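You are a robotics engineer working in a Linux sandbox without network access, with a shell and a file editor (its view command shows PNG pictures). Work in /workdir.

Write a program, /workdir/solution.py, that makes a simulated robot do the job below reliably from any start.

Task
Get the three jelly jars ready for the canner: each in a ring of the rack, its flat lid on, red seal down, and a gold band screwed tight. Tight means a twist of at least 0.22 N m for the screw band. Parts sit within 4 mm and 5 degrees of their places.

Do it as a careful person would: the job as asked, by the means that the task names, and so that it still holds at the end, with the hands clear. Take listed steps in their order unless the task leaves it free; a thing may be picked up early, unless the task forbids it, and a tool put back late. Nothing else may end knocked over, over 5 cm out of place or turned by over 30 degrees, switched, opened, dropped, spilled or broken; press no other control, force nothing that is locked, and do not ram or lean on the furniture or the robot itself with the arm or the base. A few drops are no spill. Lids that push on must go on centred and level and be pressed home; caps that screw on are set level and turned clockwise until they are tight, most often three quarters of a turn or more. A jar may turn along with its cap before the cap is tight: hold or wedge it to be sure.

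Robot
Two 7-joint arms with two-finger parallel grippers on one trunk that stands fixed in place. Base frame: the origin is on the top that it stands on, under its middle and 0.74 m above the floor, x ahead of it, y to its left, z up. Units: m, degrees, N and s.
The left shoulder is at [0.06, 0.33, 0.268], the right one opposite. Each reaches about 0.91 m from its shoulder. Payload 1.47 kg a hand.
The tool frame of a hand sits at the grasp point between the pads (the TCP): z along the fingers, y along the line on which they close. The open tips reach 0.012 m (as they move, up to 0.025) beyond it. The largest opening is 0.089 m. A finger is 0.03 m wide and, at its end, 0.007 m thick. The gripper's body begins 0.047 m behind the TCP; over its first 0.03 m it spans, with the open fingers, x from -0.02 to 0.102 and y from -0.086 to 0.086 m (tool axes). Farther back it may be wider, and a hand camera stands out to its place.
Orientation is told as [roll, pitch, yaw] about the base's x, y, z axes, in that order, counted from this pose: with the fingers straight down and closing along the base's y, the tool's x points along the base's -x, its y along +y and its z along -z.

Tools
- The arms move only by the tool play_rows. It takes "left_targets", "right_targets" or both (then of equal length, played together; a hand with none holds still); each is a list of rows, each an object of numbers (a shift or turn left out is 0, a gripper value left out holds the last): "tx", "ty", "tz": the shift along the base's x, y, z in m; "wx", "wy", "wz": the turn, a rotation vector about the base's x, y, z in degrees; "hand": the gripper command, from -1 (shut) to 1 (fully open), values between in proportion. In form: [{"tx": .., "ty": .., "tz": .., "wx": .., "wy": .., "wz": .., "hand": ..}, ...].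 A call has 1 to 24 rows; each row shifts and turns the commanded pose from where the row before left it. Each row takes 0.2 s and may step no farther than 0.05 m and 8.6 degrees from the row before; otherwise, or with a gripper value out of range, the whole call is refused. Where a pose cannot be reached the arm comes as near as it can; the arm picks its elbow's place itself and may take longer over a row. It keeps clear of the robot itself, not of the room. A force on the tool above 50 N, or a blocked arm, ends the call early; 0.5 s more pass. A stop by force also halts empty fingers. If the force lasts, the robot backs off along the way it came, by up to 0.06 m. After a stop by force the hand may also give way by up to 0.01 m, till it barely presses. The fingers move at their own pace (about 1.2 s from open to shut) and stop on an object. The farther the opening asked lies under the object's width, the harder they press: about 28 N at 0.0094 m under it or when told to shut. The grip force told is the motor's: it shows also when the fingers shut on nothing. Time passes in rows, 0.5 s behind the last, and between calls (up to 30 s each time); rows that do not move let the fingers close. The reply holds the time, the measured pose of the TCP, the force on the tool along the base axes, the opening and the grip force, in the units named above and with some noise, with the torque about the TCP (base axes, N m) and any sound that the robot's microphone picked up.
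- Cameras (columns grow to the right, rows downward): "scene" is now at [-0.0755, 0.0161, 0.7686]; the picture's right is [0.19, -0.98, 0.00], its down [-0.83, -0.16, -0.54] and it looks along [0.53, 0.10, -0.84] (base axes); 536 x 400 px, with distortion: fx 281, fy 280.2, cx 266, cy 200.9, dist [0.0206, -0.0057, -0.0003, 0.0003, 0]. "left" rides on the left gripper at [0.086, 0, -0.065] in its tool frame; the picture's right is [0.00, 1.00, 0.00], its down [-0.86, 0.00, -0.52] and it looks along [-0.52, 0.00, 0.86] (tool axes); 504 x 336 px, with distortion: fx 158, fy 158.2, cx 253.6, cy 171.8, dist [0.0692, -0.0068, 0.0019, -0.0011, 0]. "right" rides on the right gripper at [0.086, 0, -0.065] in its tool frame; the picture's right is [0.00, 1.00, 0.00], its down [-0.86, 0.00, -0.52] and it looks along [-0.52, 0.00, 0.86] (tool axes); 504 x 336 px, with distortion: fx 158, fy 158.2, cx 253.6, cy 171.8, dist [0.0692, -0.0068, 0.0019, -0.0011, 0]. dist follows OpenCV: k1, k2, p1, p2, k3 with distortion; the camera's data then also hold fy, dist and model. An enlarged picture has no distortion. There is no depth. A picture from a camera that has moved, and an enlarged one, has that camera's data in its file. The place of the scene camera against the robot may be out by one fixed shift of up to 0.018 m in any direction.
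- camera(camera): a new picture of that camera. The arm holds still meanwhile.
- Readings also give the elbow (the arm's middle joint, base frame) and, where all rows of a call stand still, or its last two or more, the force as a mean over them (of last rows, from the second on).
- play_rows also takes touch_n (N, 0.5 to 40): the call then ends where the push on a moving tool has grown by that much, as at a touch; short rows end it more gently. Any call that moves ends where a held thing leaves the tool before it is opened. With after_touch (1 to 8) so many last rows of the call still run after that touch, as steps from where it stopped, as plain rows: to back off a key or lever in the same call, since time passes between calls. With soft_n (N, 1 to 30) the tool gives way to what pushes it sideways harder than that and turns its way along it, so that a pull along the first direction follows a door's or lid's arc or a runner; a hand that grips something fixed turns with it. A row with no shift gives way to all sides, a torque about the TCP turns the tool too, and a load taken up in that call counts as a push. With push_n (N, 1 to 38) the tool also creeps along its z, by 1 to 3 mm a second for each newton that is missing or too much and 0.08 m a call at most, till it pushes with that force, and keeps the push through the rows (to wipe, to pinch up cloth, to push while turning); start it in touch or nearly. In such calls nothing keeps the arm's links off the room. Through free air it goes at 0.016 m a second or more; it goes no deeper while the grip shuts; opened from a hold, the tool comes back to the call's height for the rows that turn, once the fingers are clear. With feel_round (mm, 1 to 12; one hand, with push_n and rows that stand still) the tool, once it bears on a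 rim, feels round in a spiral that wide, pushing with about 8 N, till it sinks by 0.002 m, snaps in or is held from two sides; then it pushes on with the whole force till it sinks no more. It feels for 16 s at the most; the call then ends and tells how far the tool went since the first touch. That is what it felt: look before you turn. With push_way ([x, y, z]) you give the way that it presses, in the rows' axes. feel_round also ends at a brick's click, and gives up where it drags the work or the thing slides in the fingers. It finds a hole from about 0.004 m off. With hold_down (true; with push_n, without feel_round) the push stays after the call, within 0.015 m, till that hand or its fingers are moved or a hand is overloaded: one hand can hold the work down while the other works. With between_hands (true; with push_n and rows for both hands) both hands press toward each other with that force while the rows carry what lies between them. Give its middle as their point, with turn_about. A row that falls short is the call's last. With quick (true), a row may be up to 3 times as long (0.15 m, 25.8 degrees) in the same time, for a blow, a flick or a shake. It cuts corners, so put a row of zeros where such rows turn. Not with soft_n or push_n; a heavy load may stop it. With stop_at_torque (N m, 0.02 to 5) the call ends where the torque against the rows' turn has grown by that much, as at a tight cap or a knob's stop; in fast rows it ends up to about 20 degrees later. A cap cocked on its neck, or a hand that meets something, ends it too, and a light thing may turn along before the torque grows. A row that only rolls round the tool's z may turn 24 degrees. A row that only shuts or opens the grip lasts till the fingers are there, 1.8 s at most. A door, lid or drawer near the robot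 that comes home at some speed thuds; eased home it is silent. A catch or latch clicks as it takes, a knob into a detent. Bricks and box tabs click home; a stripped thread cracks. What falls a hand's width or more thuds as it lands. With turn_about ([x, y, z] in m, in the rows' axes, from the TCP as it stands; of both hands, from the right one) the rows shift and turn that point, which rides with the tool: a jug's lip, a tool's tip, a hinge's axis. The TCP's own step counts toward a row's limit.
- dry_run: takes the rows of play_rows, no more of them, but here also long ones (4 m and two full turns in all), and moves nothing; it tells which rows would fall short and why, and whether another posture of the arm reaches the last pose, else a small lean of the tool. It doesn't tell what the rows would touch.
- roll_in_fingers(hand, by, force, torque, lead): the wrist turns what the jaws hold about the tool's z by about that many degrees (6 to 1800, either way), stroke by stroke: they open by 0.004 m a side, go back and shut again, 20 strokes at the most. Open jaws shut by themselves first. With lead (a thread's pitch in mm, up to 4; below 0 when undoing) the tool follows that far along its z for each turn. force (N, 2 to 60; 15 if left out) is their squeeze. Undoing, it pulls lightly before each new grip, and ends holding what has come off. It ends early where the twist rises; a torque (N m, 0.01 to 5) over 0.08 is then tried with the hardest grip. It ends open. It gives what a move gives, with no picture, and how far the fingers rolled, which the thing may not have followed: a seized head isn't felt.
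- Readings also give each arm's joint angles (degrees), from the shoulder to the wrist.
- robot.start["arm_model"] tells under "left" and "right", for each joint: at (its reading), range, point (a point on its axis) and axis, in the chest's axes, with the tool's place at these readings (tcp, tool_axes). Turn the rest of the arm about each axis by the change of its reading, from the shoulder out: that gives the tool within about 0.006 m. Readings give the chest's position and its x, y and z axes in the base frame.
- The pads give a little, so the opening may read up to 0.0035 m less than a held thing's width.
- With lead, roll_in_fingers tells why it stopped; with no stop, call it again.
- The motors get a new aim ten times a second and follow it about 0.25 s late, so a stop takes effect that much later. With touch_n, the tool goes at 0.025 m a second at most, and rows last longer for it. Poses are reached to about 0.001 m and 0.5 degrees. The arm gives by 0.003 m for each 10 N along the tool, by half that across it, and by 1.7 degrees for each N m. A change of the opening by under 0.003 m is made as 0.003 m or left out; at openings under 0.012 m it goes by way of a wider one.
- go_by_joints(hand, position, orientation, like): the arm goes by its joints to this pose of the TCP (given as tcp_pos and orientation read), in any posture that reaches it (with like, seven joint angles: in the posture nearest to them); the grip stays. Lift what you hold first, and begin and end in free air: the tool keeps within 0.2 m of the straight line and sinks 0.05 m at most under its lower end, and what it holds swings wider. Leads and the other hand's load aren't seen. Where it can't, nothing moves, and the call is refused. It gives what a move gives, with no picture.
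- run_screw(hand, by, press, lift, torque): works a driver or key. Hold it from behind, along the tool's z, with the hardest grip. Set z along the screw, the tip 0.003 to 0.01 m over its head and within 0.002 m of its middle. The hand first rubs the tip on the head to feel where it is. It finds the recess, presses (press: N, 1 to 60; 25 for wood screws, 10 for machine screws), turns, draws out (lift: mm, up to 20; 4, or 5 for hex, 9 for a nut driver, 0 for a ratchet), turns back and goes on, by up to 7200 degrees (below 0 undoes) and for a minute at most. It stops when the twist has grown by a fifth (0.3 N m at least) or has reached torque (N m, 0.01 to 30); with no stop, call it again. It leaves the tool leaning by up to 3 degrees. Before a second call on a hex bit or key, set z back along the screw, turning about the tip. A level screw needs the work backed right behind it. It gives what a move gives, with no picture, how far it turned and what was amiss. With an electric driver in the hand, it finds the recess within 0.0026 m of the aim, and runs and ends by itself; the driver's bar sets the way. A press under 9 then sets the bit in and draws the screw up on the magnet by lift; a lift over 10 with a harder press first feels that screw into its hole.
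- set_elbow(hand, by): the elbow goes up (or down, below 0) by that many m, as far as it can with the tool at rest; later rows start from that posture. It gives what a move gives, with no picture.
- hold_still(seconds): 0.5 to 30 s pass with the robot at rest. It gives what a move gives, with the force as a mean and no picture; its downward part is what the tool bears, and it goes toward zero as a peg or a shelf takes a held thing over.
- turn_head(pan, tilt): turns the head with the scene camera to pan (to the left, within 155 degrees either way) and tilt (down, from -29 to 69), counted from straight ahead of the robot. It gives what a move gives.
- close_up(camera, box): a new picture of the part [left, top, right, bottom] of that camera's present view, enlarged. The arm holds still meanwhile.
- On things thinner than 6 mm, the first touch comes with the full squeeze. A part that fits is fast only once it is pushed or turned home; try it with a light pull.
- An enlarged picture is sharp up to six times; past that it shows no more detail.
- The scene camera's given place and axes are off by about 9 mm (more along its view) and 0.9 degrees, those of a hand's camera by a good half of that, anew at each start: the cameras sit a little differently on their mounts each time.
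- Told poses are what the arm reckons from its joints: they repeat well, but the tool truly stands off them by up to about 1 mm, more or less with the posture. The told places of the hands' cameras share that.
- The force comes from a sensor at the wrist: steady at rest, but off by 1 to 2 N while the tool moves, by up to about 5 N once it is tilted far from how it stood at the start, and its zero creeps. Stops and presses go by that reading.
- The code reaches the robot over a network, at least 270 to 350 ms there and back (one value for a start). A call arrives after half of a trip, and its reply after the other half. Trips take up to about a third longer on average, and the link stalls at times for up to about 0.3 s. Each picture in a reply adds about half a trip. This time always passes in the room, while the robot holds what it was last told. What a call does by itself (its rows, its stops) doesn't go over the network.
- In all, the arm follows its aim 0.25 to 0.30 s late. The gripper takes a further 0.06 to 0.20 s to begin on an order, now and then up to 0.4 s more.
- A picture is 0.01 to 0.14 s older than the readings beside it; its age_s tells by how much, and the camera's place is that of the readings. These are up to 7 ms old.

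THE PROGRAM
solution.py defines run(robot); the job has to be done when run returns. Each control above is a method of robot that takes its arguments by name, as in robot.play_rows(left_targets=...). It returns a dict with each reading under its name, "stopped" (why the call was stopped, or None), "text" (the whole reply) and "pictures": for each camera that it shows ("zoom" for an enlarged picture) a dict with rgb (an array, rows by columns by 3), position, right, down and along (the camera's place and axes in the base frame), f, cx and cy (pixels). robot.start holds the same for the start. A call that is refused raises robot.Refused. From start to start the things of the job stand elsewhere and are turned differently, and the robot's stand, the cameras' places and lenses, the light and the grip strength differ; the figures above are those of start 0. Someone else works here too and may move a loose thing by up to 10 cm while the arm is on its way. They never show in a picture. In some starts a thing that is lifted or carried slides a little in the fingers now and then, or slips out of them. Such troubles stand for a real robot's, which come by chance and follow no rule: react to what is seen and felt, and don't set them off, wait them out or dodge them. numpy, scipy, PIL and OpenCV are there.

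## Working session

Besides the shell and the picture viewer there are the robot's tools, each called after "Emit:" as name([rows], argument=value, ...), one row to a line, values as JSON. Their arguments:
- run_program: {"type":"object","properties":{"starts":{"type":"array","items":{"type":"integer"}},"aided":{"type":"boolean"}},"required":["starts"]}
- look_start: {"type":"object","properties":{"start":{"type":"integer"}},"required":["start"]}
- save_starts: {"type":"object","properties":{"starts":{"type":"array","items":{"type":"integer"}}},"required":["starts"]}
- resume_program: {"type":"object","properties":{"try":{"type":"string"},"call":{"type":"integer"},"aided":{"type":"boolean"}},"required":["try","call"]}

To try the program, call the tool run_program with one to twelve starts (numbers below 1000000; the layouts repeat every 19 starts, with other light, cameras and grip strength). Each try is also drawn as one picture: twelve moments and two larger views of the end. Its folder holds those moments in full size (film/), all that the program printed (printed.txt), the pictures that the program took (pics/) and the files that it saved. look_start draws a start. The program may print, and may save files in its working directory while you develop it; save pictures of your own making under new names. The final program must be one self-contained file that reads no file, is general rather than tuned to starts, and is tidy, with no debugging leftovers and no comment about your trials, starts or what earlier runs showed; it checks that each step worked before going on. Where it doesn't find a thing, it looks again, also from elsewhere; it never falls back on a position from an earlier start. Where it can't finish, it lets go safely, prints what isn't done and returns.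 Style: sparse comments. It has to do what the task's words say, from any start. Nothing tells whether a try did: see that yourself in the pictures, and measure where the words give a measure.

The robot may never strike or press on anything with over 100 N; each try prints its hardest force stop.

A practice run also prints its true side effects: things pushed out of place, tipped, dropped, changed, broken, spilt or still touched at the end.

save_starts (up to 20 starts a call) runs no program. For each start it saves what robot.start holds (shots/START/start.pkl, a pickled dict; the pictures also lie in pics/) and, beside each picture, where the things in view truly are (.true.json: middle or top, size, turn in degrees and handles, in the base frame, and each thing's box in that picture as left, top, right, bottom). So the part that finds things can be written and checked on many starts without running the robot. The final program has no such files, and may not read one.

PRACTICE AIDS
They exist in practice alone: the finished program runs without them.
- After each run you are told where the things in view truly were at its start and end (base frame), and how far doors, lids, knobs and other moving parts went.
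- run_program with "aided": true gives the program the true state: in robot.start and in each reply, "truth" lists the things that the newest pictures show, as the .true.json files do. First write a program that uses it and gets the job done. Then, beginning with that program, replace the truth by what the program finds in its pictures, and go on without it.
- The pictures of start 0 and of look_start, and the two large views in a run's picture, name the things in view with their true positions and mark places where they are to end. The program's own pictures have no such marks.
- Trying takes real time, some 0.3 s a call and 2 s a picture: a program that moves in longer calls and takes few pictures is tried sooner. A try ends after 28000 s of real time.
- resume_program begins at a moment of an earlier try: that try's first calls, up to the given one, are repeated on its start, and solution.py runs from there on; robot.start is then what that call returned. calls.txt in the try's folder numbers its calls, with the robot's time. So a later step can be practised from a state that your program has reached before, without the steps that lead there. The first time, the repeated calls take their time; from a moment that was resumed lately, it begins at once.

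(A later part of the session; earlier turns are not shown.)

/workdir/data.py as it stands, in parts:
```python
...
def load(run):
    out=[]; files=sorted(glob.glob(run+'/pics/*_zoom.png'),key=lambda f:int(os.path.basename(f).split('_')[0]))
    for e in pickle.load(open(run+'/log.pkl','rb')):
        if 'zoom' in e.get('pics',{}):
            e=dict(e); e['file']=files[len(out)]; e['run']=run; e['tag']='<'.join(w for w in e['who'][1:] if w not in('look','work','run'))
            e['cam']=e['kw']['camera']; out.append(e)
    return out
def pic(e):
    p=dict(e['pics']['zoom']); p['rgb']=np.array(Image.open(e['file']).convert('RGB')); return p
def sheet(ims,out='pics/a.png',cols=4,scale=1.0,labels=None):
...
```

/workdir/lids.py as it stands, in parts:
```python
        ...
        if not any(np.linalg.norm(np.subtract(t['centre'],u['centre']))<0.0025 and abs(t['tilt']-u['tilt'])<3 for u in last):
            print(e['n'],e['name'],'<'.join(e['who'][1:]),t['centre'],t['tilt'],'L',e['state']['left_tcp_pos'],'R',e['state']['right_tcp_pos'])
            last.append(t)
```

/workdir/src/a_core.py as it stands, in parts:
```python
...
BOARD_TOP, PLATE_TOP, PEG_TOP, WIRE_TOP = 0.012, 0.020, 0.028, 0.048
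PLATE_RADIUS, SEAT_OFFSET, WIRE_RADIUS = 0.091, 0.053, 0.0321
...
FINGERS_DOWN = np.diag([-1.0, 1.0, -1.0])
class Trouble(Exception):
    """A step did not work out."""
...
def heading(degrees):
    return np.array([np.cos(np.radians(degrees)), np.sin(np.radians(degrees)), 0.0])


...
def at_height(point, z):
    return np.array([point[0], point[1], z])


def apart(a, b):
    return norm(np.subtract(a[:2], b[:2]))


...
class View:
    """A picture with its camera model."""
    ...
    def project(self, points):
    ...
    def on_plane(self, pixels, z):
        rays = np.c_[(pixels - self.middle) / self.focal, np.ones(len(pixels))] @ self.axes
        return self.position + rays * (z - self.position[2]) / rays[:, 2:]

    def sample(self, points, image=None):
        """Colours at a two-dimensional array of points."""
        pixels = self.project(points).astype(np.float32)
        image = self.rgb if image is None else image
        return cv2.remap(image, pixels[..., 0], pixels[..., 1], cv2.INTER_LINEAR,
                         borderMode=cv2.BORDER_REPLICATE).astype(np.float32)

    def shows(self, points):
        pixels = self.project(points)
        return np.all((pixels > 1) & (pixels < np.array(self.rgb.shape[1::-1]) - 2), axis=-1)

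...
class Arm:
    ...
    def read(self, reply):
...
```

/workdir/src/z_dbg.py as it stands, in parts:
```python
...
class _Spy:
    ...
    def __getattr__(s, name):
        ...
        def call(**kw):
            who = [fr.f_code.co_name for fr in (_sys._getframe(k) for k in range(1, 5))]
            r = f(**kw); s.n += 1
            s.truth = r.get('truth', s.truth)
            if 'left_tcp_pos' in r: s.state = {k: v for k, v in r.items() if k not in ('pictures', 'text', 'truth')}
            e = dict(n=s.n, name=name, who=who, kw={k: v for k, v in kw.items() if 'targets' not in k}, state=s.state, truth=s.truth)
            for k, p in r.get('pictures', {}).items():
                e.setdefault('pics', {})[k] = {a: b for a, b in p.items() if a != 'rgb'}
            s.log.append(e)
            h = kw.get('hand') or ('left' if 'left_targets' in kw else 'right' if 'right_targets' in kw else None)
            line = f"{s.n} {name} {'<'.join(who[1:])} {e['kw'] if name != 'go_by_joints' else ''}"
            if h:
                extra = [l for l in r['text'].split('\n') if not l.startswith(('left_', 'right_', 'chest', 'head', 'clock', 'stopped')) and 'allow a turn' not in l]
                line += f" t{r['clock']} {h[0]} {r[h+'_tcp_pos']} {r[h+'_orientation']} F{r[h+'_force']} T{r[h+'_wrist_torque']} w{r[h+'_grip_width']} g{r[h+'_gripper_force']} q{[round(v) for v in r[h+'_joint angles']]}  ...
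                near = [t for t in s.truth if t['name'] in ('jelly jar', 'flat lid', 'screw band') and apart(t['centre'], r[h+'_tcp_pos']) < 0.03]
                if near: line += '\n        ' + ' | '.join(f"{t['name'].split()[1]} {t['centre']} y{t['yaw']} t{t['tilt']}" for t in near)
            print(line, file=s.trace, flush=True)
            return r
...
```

```bash
cd /workdir && cat > t.py <<'E'
from data import *
import collections
ims=[];lab=[]
for r in ['runs/011_start0']+['runs/016_start%d'%k for k in (1,2,3,9,14,18)]:
    D=load(r)
    print(r,collections.Counter(e['tag'] for e in D))
    S=[e for e in D if e['tag']=='survey']
    for e in S[2:4]:
        p=pic(e); ims.append(p['rgb']); lab.append(r[-8:]); print(p['rgb'].shape,p['f'],p['position'],e['kw'])
print(D[0]['truth'])
sheet(ims[:12],cols=4,scale=0.9,labels=lab)
E
python3 t.py
```

```text
runs/011_start0 Counter({'survey': 22, 'fetch': 18, 'in_hand<deliver': 18, 'inspect': 15, 'in_hand<fetch': 9, 'deliver': 9, 'calibrate': 8, 'screw': 6, 'tighten': 6, '': 3, 'inspect<screw': 3})
(396, 536, 3) 766.0 [-0.0755  0.0161  0.7686] {'camera': 'scene', 'box': [141, 110, 289, 255]}
(396, 536, 3) 721.1 [-0.0755  0.0161  0.7686] {'camera': 'scene', 'box': [289, 129, 455, 283]}
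runs/016_start1 Counter({'survey': 24, 'fetch': 18, 'in_hand<deliver': 18, 'inspect': 18, 'in_hand<fetch': 9, 'deliver': 9, 'tighten': 9, 'calibrate': 8, 'screw': 6, '': 3, 'inspect<screw': 3})
(396, 536, 3) 758.5 [-0.0732  0.0075  0.7697] {'camera': 'scene', 'box': [127, 124, 270, 261]}
(396, 536, 3) 736.9 [-0.0732  0.0075  0.7697] {'camera': 'scene', 'box': [271, 132, 420, 273]}
runs/016_start2 Counter({'survey': 24, 'fetch': 18, 'in_hand<deliver': 18, 'inspect': 18, 'in_hand<fetch': 9, 'deliver': 9, 'tighten': 9, 'calibrate': 8, 'screw': 6, '': 3, 'inspect<screw': 3})
(396, 536, 3) 747.8 [-6.990e-02  3.000e-04  7.728e-01] {'camera': 'scene', 'box': [115, 142, 256, 275]}
(396, 536, 3) 742.3 [-6.990e-02  3.000e-04  7.728e-01] {'camera': 'scene', 'box': [257, 141, 395, 275]}
runs/016_start3 Counter({'survey': 8, 'calibrate': 8, 'fetch': 6, 'in_hand<deliver': 4, '': 3, 'in_hand<fetch': 3, 'deliver': 2, 'inspect': 2})
(396, 536, 3) 753.8 [-0.0776  0.0148  0.7664] {'camera': 'scene', 'box': [159, 117, 284, 240]}
(396, 536, 3) 724.3 [-0.0776  0.0148  0.7664] {'camera': 'scene', 'box': [284, 133, 422, 261]}
runs/016_start9 Counter({'survey': 24, 'fetch': 18, 'in_hand<deliver': 18, 'inspect': 18, 'in_hand<fetch': 9, 'deliver': 9, 'tighten': 9, 'calibrate': 8, 'screw': 6, '': 3, 'inspect<screw': 3})
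(396, 536, 3) 754.8 [-0.0738  0.0076  0.7691] {'camera': 'scene', 'box': [131, 124, 270, 257]}
(396, 536, 3) 732.5 [-0.0738  0.0076  0.7691] {'camera': 'scene', 'box': [271, 132, 415, 269]}
runs/016_start14 Counter({'survey': 24, 'fetch': 18, 'in_hand<deliver': 18, 'inspect': 18, 'in_hand<fetch': 9, 'deliver': 9, 'tighten': 9, 'calibrate': 8, 'screw': 6, '': 3, 'inspect<screw': 3})
(396, 536, 3) 753.3 [-0.0718  0.0028  0.7708] {'camera': 'scene', 'box': [147, 146, 261, 254]}
(396, 536, 3) 739.6 [-0.0718  0.0028  0.7708] {'camera': 'scene', 'box': [262, 148, 377, 258]}
runs/016_start18 Counter({'survey': 24, 'fetch': 18, 'in_hand<deliver': 18, 'inspect': 18, 'in_hand<fetch': 9, 'deliver': 9, 'tighten': 9, 'calibrate': 8, 'screw': 6, '': 3, 'inspect<screw': 3})
(396, 536, 3) 756.4 [-0.0739  0.0101  0.7692] {'camera': 'scene', 'box': [142, 126, 274, 254]}
(396, 536, 3) 728.5 [-0.0739  0.0101  0.7692] {'camera': 'scene', 'box': [275, 136, 415, 269]}
[{'name': 'jelly jar', 'centre': [0.36, -0.135, 0.052], 'size': [0.058, 0.058, 0.08], 'yaw': 78.0, 'tilt': 0, 'foot_top_z': [0.012, 0.092]}, {'name': 'flat lid', 'centre': [0.485, 0.175, 0.03], 'size': [0.053, 0.053, 0.004], 'yaw': 90.0, 'tilt': 0, 'foot_top_z': [0.028, 0.032]}, {'name': 'jelly jar', 'centre': [0.337, -0.243, 0.052], 'size': [0.058, 0.058, 0.08], 'yaw': -60.0, 'tilt': 0, 'foot_top_z': [0.012, 0.092]}, {'name': 'flat lid', 'centre': [0.485, 0.243, 0.03], 'size': [0.053, 0.053, 0.004], 'yaw': 90.0, 'tilt': 0, 'foot_top_z': [0.028, 0.032]}, {'name': 'jelly jar', 'centre': [0.496, -0.232, 0.052], 'size': [0.058, 0.058, 0.08], 'yaw': 2.0, 'tilt': 0, 'foot_top_z': [0.012, 0.092]}, {'name': 'flat lid', 'centre': [0.485, 0.311, 0.03], 'size': [0.053, 0.053, 0.004], 'yaw': 90.0, 'tilt': 0, 'foot_top_z': [0.028, 0.032]}, {'name':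 'screw band', 'centre': [0.556, 0.184, 0.02], 'size': [0.059, 0.059, 0.015], 'yaw': 5.0, 'tilt': 0, 'foot_top_z': [0.012, 0.027]}, {'name': 'screw band', 'centre': [0.504, 0.393, 0.008], 'size': [0.059, 0.059, 0.015], 'yaw': -59.0, 'tilt': 0, 'foot_top_z': [0.0, 0.015]}, {'name': 'screw band', 'centre': [0.286, 0.288, 0.02], 'size': [0.059, 0.059, 0.015], 'yaw': 87.0, 'tilt': 0, 'foot_top_z': [0.012, 0.027]}, {'name': 'canning rack', 'centre': [0.4, 0.025, 0.03], 'size': [0.182, 0.182, 0.036], 'yaw': 90.0, 'tilt': 0, 'foot_top_z': [0.012, 0.048]}]
```

View /workdir/pics/a.png

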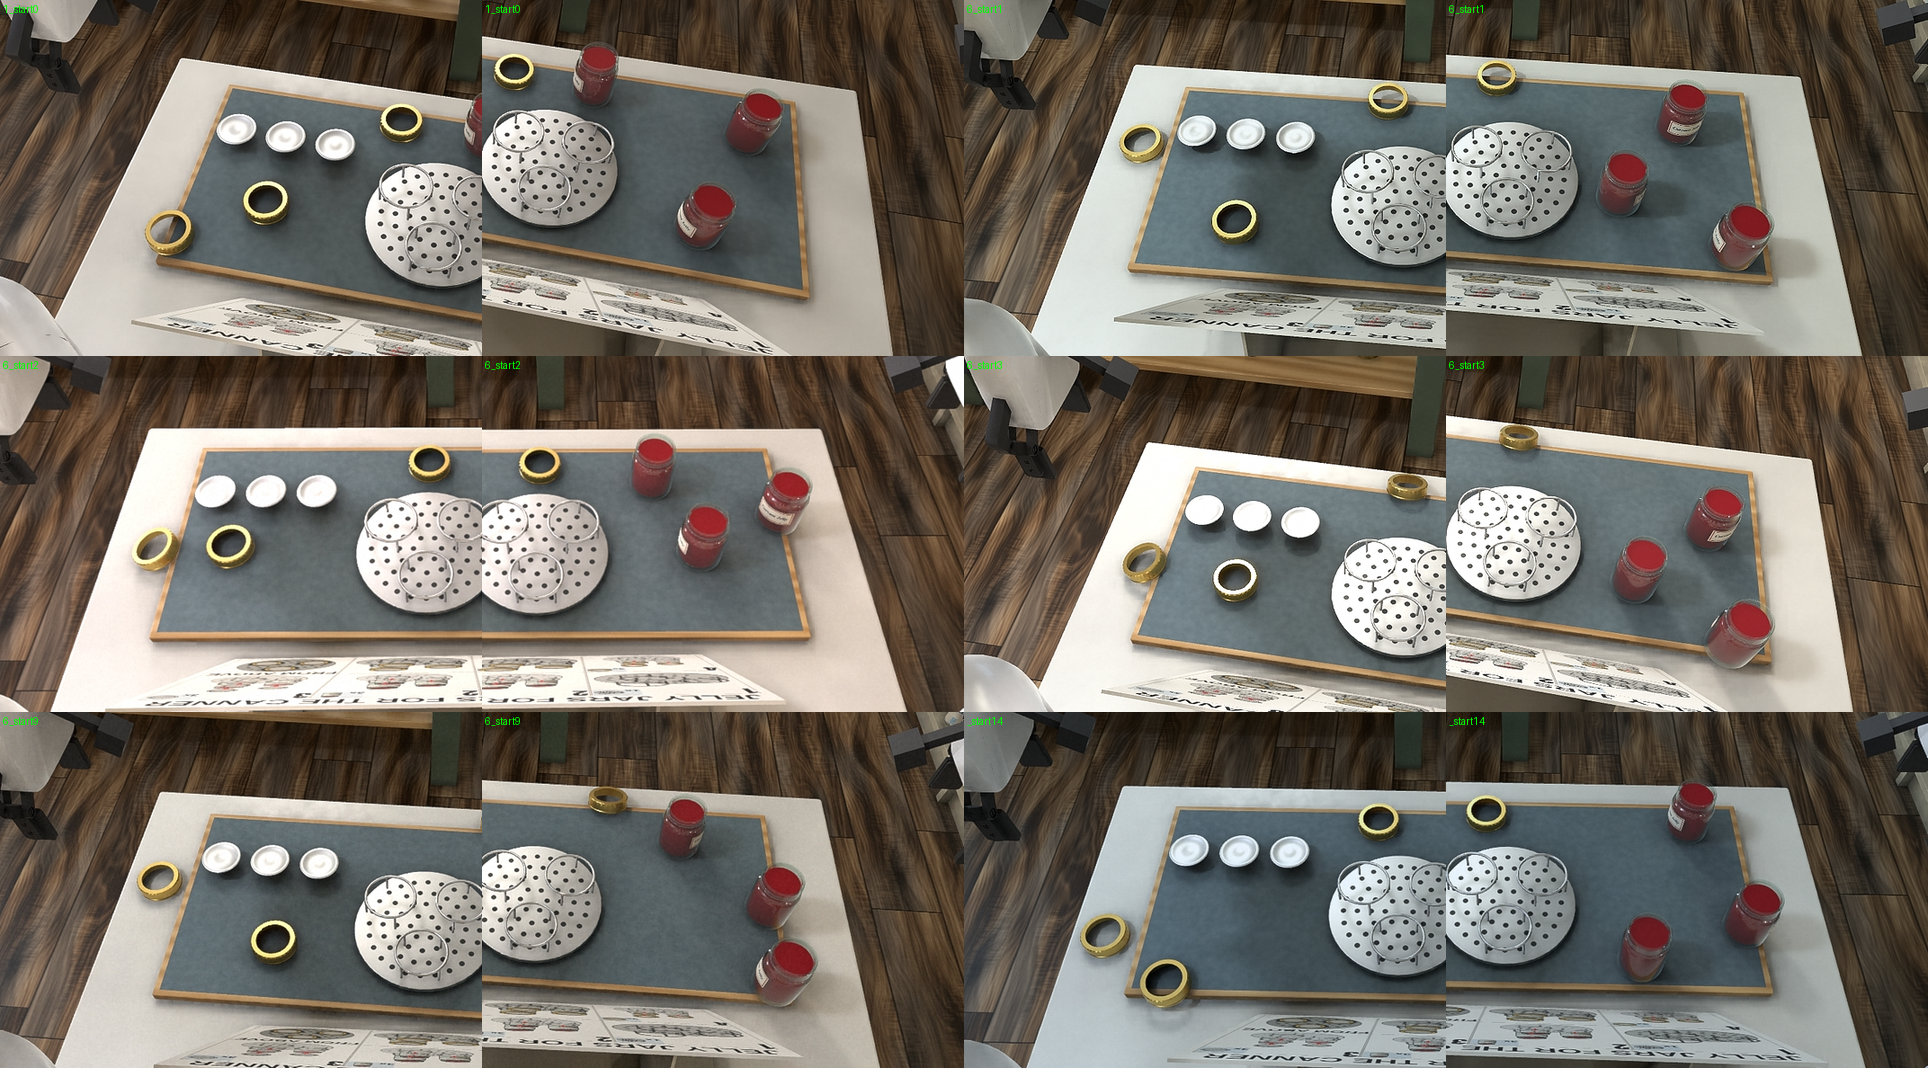

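```bash
cd /workdir && cat > src/b_rack.py <<'E'
@dataclass
class Rack:
    centre: np.ndarray
    angle: float

    def holes(self):
        rings = [0.018 * k * heading(self.angle + 30 + 60 * j / k) for k in range(1, 5) for j in range(6 * k)]
        return self.centre + np.array(rings)

    def seat(self, number):
        return self.centre + SEAT_OFFSET * heading(self.angle + 120 * number)


def plane_grid(low, high, z, step):
    x, y = np.meshgrid(np.arange(low[0], high[0], step), np.arange(low[1], high[1], step), indexing='ij')
    return np.stack([x, y, np.full_like(x, z)], axis=-1)


def dark_spots(view, centre, reach):
    """Where holes of the rack's size lie on the plane of its plate."""
    step = 0.0004
    grid = plane_grid(centre - reach, centre + reach, PLATE_TOP, step)
    grey = cv2.GaussianBlur(view.sample(grid).mean(-1), (0, 0), 0.8)
    around = cv2.morphologyEx(grey, cv2.MORPH_CLOSE, cv2.getStructuringElement(cv2.MORPH_ELLIPSE, (27, 27)))
    dark = (grey < 0.68 * around) & view.shows(grid)
    spots = []
    for contour in cv2.findContours(dark.astype(np.uint8), cv2.RETR_LIST, cv2.CHAIN_APPROX_NONE)[0]:
        m = cv2.moments(contour)
        if 13e-6 < m['m00'] * step ** 2 < 60e-6:
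            spread = np.linalg.eigvalsh([[m['mu20'], m['mu11']], [m['mu11'], m['mu02']]]) / m['m00']
            if spread[0] > 0.75 * spread[1] and m['m00'] > 0.97 * 4 * np.pi * np.sqrt(spread.prod()):
                spots.append(grid[0, 0] + step * np.array([m['m01'], m['m10'], 0]) / m['m00'])
    return np.reshape(spots, (-1, 3))


def match_holes(view, guess, reach=0.03):
    """The rack whose holes fit a picture, with the numbers and pixels of the holes that were seen."""
    spots = dark_spots(view, guess.centre, PLATE_RADIUS + reach)
    votes = []
    for angle in guess.angle + np.arange(-30, 30, 2):
        shifts = (spots[:, None] - Rack(guess.centre, angle).holes()).reshape(-1, 3)
        shifts = shifts[norm(shifts, axis=1) < reach]
        if len(shifts):
            counts = cKDTree(shifts).query_ball_point(shifts, 0.002, return_length=True)
            votes.append((counts.max(), Rack(guess.centre + shifts[counts.argmax()], angle)))
    if not votes:
        raise Trouble('the rack is not in view')
    rack, scale = max(votes, key=lambda vote: vote[0])[1], 1.0
    for limit in (0.003, 0.0025, 0.0015):
        model = rack.holes() - rack.centre
        gaps, numbers = cKDTree(rack.centre + scale * model).query(spots)
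        near = gaps < limit
        if near.sum() < 12:
            raise Trouble('the rack is not in view')
        factor, shift = np.polyfit(model[numbers[near]] @ [1, 1j, 0], spots[near] @ [1, 1j, 0], 1)
        rack, scale = Rack(np.array([shift.real, shift.imag, PLATE_TOP]), rack.angle + np.angle(factor, True)), abs(factor)
    return rack, numbers[near], view.project(spots[near])


def fit_camera(views, guess):
    """The error of a camera's mount and the rack, from pictures of the rack taken from several sides."""
    matches = [match_holes(view, guess) for view in views]

    def miss(x):
        holes = Rack(at_height(x[6:8], PLATE_TOP), x[8]).holes()
        gaps = [View(view.picture, x[:6]).on_plane(pixels, PLATE_TOP) - holes[numbers]
                for view, (_, numbers, pixels) in zip(views, matches)]
        return np.r_[np.vstack(gaps)[:, :2].ravel() / 0.0003, x[:6] / 0.02]

    first = np.r_[np.zeros(6), guess.centre[:2], matches[0][0].angle]
    fit = least_squares(miss, first, loss='soft_l1', x_scale=[0.01] * 8 + [1])
    if np.median(abs(fit.fun)) > 2:
        raise Trouble('the pictures of the rack do not agree')
    return fit.x[:6], Rack(at_height(fit.x[6:8], PLATE_TOP), fit.x[8])
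E
cat > vis.py <<'E'
import glob
for f in ['src/a_core.py']+sorted(glob.glob('src/[bc]_*.py')): exec(compile(open(f).read(),f,'exec'))
from data import *
RUNS=['runs/011_start0']+['runs/016_start%d'%k for k in (1,2,3,9,14,18)]
np.set_printoptions(suppress=True,linewidth=200,precision=4)
E
cat > t.py <<'E'
from vis import *
import time
C={}
for r in RUNS:
    D=load(r)
    for h in('left','right'):
        V=[View(pic(e)) for e in D if e['tag']=='calibrate' and e['cam']==h]
        t=time.time()
        g=Rack(np.array([0.405,0.02,PLATE_TOP]),172)
        err,rack=fit_camera(V,g); t=time.time()-t
        C[r,h]=err
        per=[match_holes(View(v.picture,err),rack) for v in V]
        print(r[-8:],h,(err*1000).round(1),(rack.centre[:2]*1000).round(2),round(rack.angle,2),[len(p[1]) for p in per],[((p[0].centre-rack.centre)[:2]*1000).round(2).tolist() for p in per],round(t,1))
        for e in D:
            if e['tag']=='' and e['cam']==h:
                p=match_holes(View(pic(e),err),rack); print('    ',len(p[1]),((p[0].centre-rack.centre)[:2]*1000).round(2),round(p[0].angle,2))
pickle.dump(C,open('cams.pkl','wb'))
E
python3 t.py
```

```text
1_start0 left [  2.6  -4.5   3.6  -3.8  20.3 -45.7] [400.78  24.91] 177.17 [43, 48, 44, 49] [[-0.06, -0.09], [0.12, 0.07], [-0.17, -0.09], [0.09, 0.08]] 0.6
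1_start0 right [  4.8   1.3  -8.7   6.6 -13.    6.5] [400.81  24.91] 180.68 [44, 50, 44, 47] [[-0.1, -0.08], [0.19, -0.03], [-0.03, 0.1], [-0.04, 0.03]] 0.6
     44 [ 0.22 -0.37] 180.67
     31 [ 0.22 -0.22] 180.68
     26 [ 0.02 -0.35] 180.68
6_start1 left [-2.4 -0.6 -9.   1.9 -0.3 -0.9] [400.33  25.65] 179.6 [41, 47, 43, 49] [[0.04, 0.08], [-0.02, 0.02], [0.12, -0.13], [-0.15, 0.01]] 0.6
6_start1 right [  -9.4    5.1    0.2    4.6 -108.   156.6] [400.64  25.3 ] 190.59 [46, 48, 44, 48] [[-0.07, 0.09], [0.03, -0.1], [-0.02, 0.02], [0.05, 0.0]] 0.6
     46 [ 2.14 -3.  ] 190.59
     35 [ 2.27 -3.13] 190.6
     30 [ 2.4  -2.96] 190.59
6_start2 left [ -1.1  -3.2   8.   13.9   8.2 -11.6] [399.87  24.47] 179.23 [43, 48, 44, 50] [[0.0, 0.05], [0.06, -0.08], [-0.02, -0.01], [-0.02, 0.0]] 0.6
6_start2 right [  0.2  -0.9  -1.3   2.4  -7.3 -16.6] [399.09  24.78] 179.37 [44, 52, 45, 48] [[-0.11, 0.01], [0.12, -0.06], [0.01, 0.07], [-0.04, 0.02]] 0.5
     43 [-0.11 -0.06] 179.36
     31 [-0.27  0.02] 179.36
     27 [-0.37  0.05] 179.4
6_start3 left [ -5.3   2.6  12.1 -11.  -17.   23.5] [400.57  25.46] 181.57 [46, 48, 46, 47] [[-0.05, 0.1], [0.1, -0.03], [-0.0, -0.03], [-0.04, -0.01]] 0.6
6_start3 right [ 0.2 -2.5 -4.7  6.   9.3 -6.7] [401.01  24.76] 179.23 [44, 49, 45, 48] [[-0.0, -0.05], [0.07, 0.1], [-0.14, -0.04], [0.06, -0.04]] 0.6
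     43 [-0.05  0.16] 179.24
     31 [-0.14  0.24] 179.24
     25 [0.03 0.33] 179.23
6_start9 left [ 0.2  6.3  2.3  9.2  9.6 -2.2] [399.19  24.32] 179.41 [46, 48, 46, 47] [[0.01, 0.0], [-0.05, 0.04], [0.13, -0.01], [-0.07, -0.01]] 0.6
6_start9 right [  4.   -0.7  -1.7   5.3 -18.1  13.2] [399.7   24.77] 181.12 [42, 49, 45, 47] [[0.1, 0.04], [-0.08, 0.07], [-0.0, -0.03], [-0.0, -0.03]] 0.6
     42 [ 0.07 -0.3 ] 181.12
     31 [ 0.23 -0.45] 181.11
     26 [-0.   -0.64] 181.12
_start14 left [  1.3  -3.7   0.8   1.5 -10.6   3. ] [399.5   25.47] 179.56 [43, 49, 43, 49] [[-0.02, 0.01], [0.09, 0.04], [-0.04, -0.2], [-0.04, 0.08]] 0.6
_start14 right [-1.2  2.3 -1.1  8.7 -6.8  8.9] [399.94  25.25] 180.02 [44, 49, 45, 48] [[-0.01, -0.05], [0.08, 0.1], [-0.2, -0.08], [0.08, -0.02]] 0.6
     46 [ 0.04 -0.22] 180.01
     34 [ 0.02 -0.27] 180.02
     27 [-0.12  0.01] 180.01
_start18 left [-1.8 -0.7  8.3 -4.6  5.2 11.7] [400.63  25.27] 180.6 [44, 47, 44, 49] [[0.07, -0.05], [-0.03, -0.09], [-0.23, 0.1], [0.14, 0.07]] 0.6
_start18 right [2.1 4.3 5.4 8.5 0.4 3.1] [400.77  25.28] 180.08 [47, 49, 45, 48] [[0.01, 0.06], [-0.1, 0.0], [0.01, -0.11], [0.07, 0.06]] 0.6
     45 [ 0.07 -0.28] 180.08
     34 [ 0.02 -0.27] 180.08
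     29 [ 0.01 -0.2 ] 180.07
```

```bash
cd /workdir && cat > t.py <<'E'
from vis import *
import time
C={}
def fit2(views, guess):
    matches = [match_holes(view, guess) for view in views]
    def miss(x):
        holes = Rack(at_height(x[6:8], PLATE_TOP), 180).holes()
        gaps = [View(view.picture, x[:6]).on_plane(pixels, PLATE_TOP) - holes[numbers]
                for view, (_, numbers, pixels) in zip(views, matches)]
        return np.r_[np.vstack(gaps)[:, :2].ravel() / 0.0003, x[:6] / 0.02]
    first = np.r_[np.zeros(6), guess.centre[:2]]
    fit = least_squares(miss, first, loss='soft_l1', x_scale=[0.01] * 8)
    print('rms',np.sqrt(np.mean(fit.fun**2)).round(2),end=' ')
    return fit.x[:6], Rack(at_height(fit.x[6:8], PLATE_TOP), 180)
for r in RUNS:
    D=load(r)
    for h in('left','right'):
        V=[View(pic(e)) for e in D if e['tag']=='calibrate' and e['cam']==h]
        g=Rack(np.array([0.405,0.02,PLATE_TOP]),172)
        err,rack=fit2(V,g)
        C[r,h]=err; C[r,h,'c']=rack.centre
        print(r[-8:],h,(err*1000).round(1),(rack.centre[:2]*1000).round(2))
        for e in D:
            if e['tag']=='' and e['cam']==h:
                p=match_holes(View(pic(e),err),rack); print('    ',len(p[1]),((p[0].centre-rack.centre)[:2]*1000).round(2),round(p[0].angle,2))
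pickle.dump(C,open('cams.pkl','wb'))
E
python3 t.py
```

```text
rms 0.51 1_start0 left [-0.7 -4.5  3.6 -3.9 -5.1 -3.3] [400.8  24.9]
rms 0.46 1_start0 right [ 5.6  1.3 -8.6  6.7 -6.8 -3.6] [400.81  24.9 ]
     44 [ 0.1  -0.17] 179.98
     31 [ 0.11 -0.  ] 180.01
     26 [-0.1  -0.15] 180.0
rms 0.44 6_start1 left [-2.9 -0.6 -9.   2.  -3.9  5.1] [400.33  25.65]
rms 0.53 6_start1 right [  2.2   4.5  -0.2   6.1 -11.9  -1.2] [400.64  25.26]
     46 [-0.06 -0.  ] 180.0
     35 [ 0.09 -0.1 ] 180.01
     30 [0.17 0.05] 180.0
rms 0.36 6_start2 left [-2.  -3.1  8.  14.   1.2 -0.2] [399.87  24.47]
rms 0.47 6_start2 right [ -0.6  -0.9  -1.3   2.3 -13.1  -7.1] [399.09  24.78]
     43 [ 0.01 -0.23] 179.99
     31 [-0.16 -0.17] 180.0
     27 [-0.25 -0.14] 180.03
rms 0.41 6_start3 left [ -3.8   2.5  12.  -11.1  -3.1  -0.1] [400.55  25.47]
rms 0.5 6_start3 right [-0.7 -2.5 -4.6  6.1  2.4  4.8] [401.02  24.76]
     44 [ 0.08 -0.05] 180.01
     31 [-0.01  0.02] 180.01
     25 [0.17 0.11] 180.0
rms 0.38 6_start9 left [-0.5  6.3  2.3  9.3  4.3  6.6] [399.2   24.31]
rms 0.37 6_start9 right [ 5.3 -0.6 -1.6  5.4 -8.  -3.5] [399.71  24.77]
     43 [-0.13  0.02] 180.0
     31 [ 0.03 -0.12] 180.0
     27 [-0.21 -0.29] 180.01
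rms 0.45 _start14 left [  0.8  -3.7   0.8   1.5 -14.5   9.5] [399.5   25.48]
rms 0.52 _start14 right [-1.2  2.3 -1.1  8.7 -6.6  8.7] [399.94  25.25]
     46 [ 0.03 -0.22] 180.0
     33 [ 0.02 -0.26] 180.0
     27 [-0.12  0.01] 180.0
rms 0.51 _start18 left [-1.1 -0.7  8.3 -4.6 10.6  2.7] [400.63  25.28]
rms 0.4 _start18 right [2.2 4.3 5.4 8.5 1.1 1.9] [400.77  25.28]
     45 [ 0.05 -0.26] 180.0
     34 [ 0.   -0.25] 180.0
     29 [-0.01 -0.17] 179.99
```

```bash
cd /workdir && cat >> vis.py <<'E'
CAMS=pickle.load(open('cams.pkl','rb'))
TN={'jelly jar':'jar','flat lid':'lid','screw band':'band'}
HT={'jar':.08,'lid':.004,'band':.015}
def view_of(e): return View(pic(e),CAMS[e['run'],e['cam']] if e['cam']!='scene' else np.zeros(6))
def tcp(e): return np.array(e['state'][e['cam']+'_tcp_pos'])
def tool(e): return Rotation.from_euler('xyz',e['state'][e['cam']+'_orientation'],degrees=True).as_matrix()@FINGERS_DOWN
def subject(e):
    v=view_of(e); mid=np.array(v.rgb.shape[1::-1])/2
    T=[t for t in e['truth'] if t['name'] in TN]
    t=min(T,key=lambda t:apart(t['centre'],tcp(e))+0.1*abs(t['centre'][2]-tcp(e)[2]+0.02))
    return TN[t['name']],t
E
cat > t.py <<'E'
from vis import *
ims=[];lab=[]
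for r in RUNS:
    D=load(r)
    F=[e for e in D if e['tag']=='fetch']
    for e in F:
        k,t=subject(e)
        if k=='band' and (t['tilt']>3 or t['centre'][2]<0.01 or r==RUNS[0]): ims.append(pic(e)['rgb']); lab.append(f"{r[-7:]} {t['centre']} {t['tilt']}")
print(len(ims))
sheet(ims[:24],cols=4,scale=0.9,labels=lab)
E
python3 t.py
```

```text
18
```

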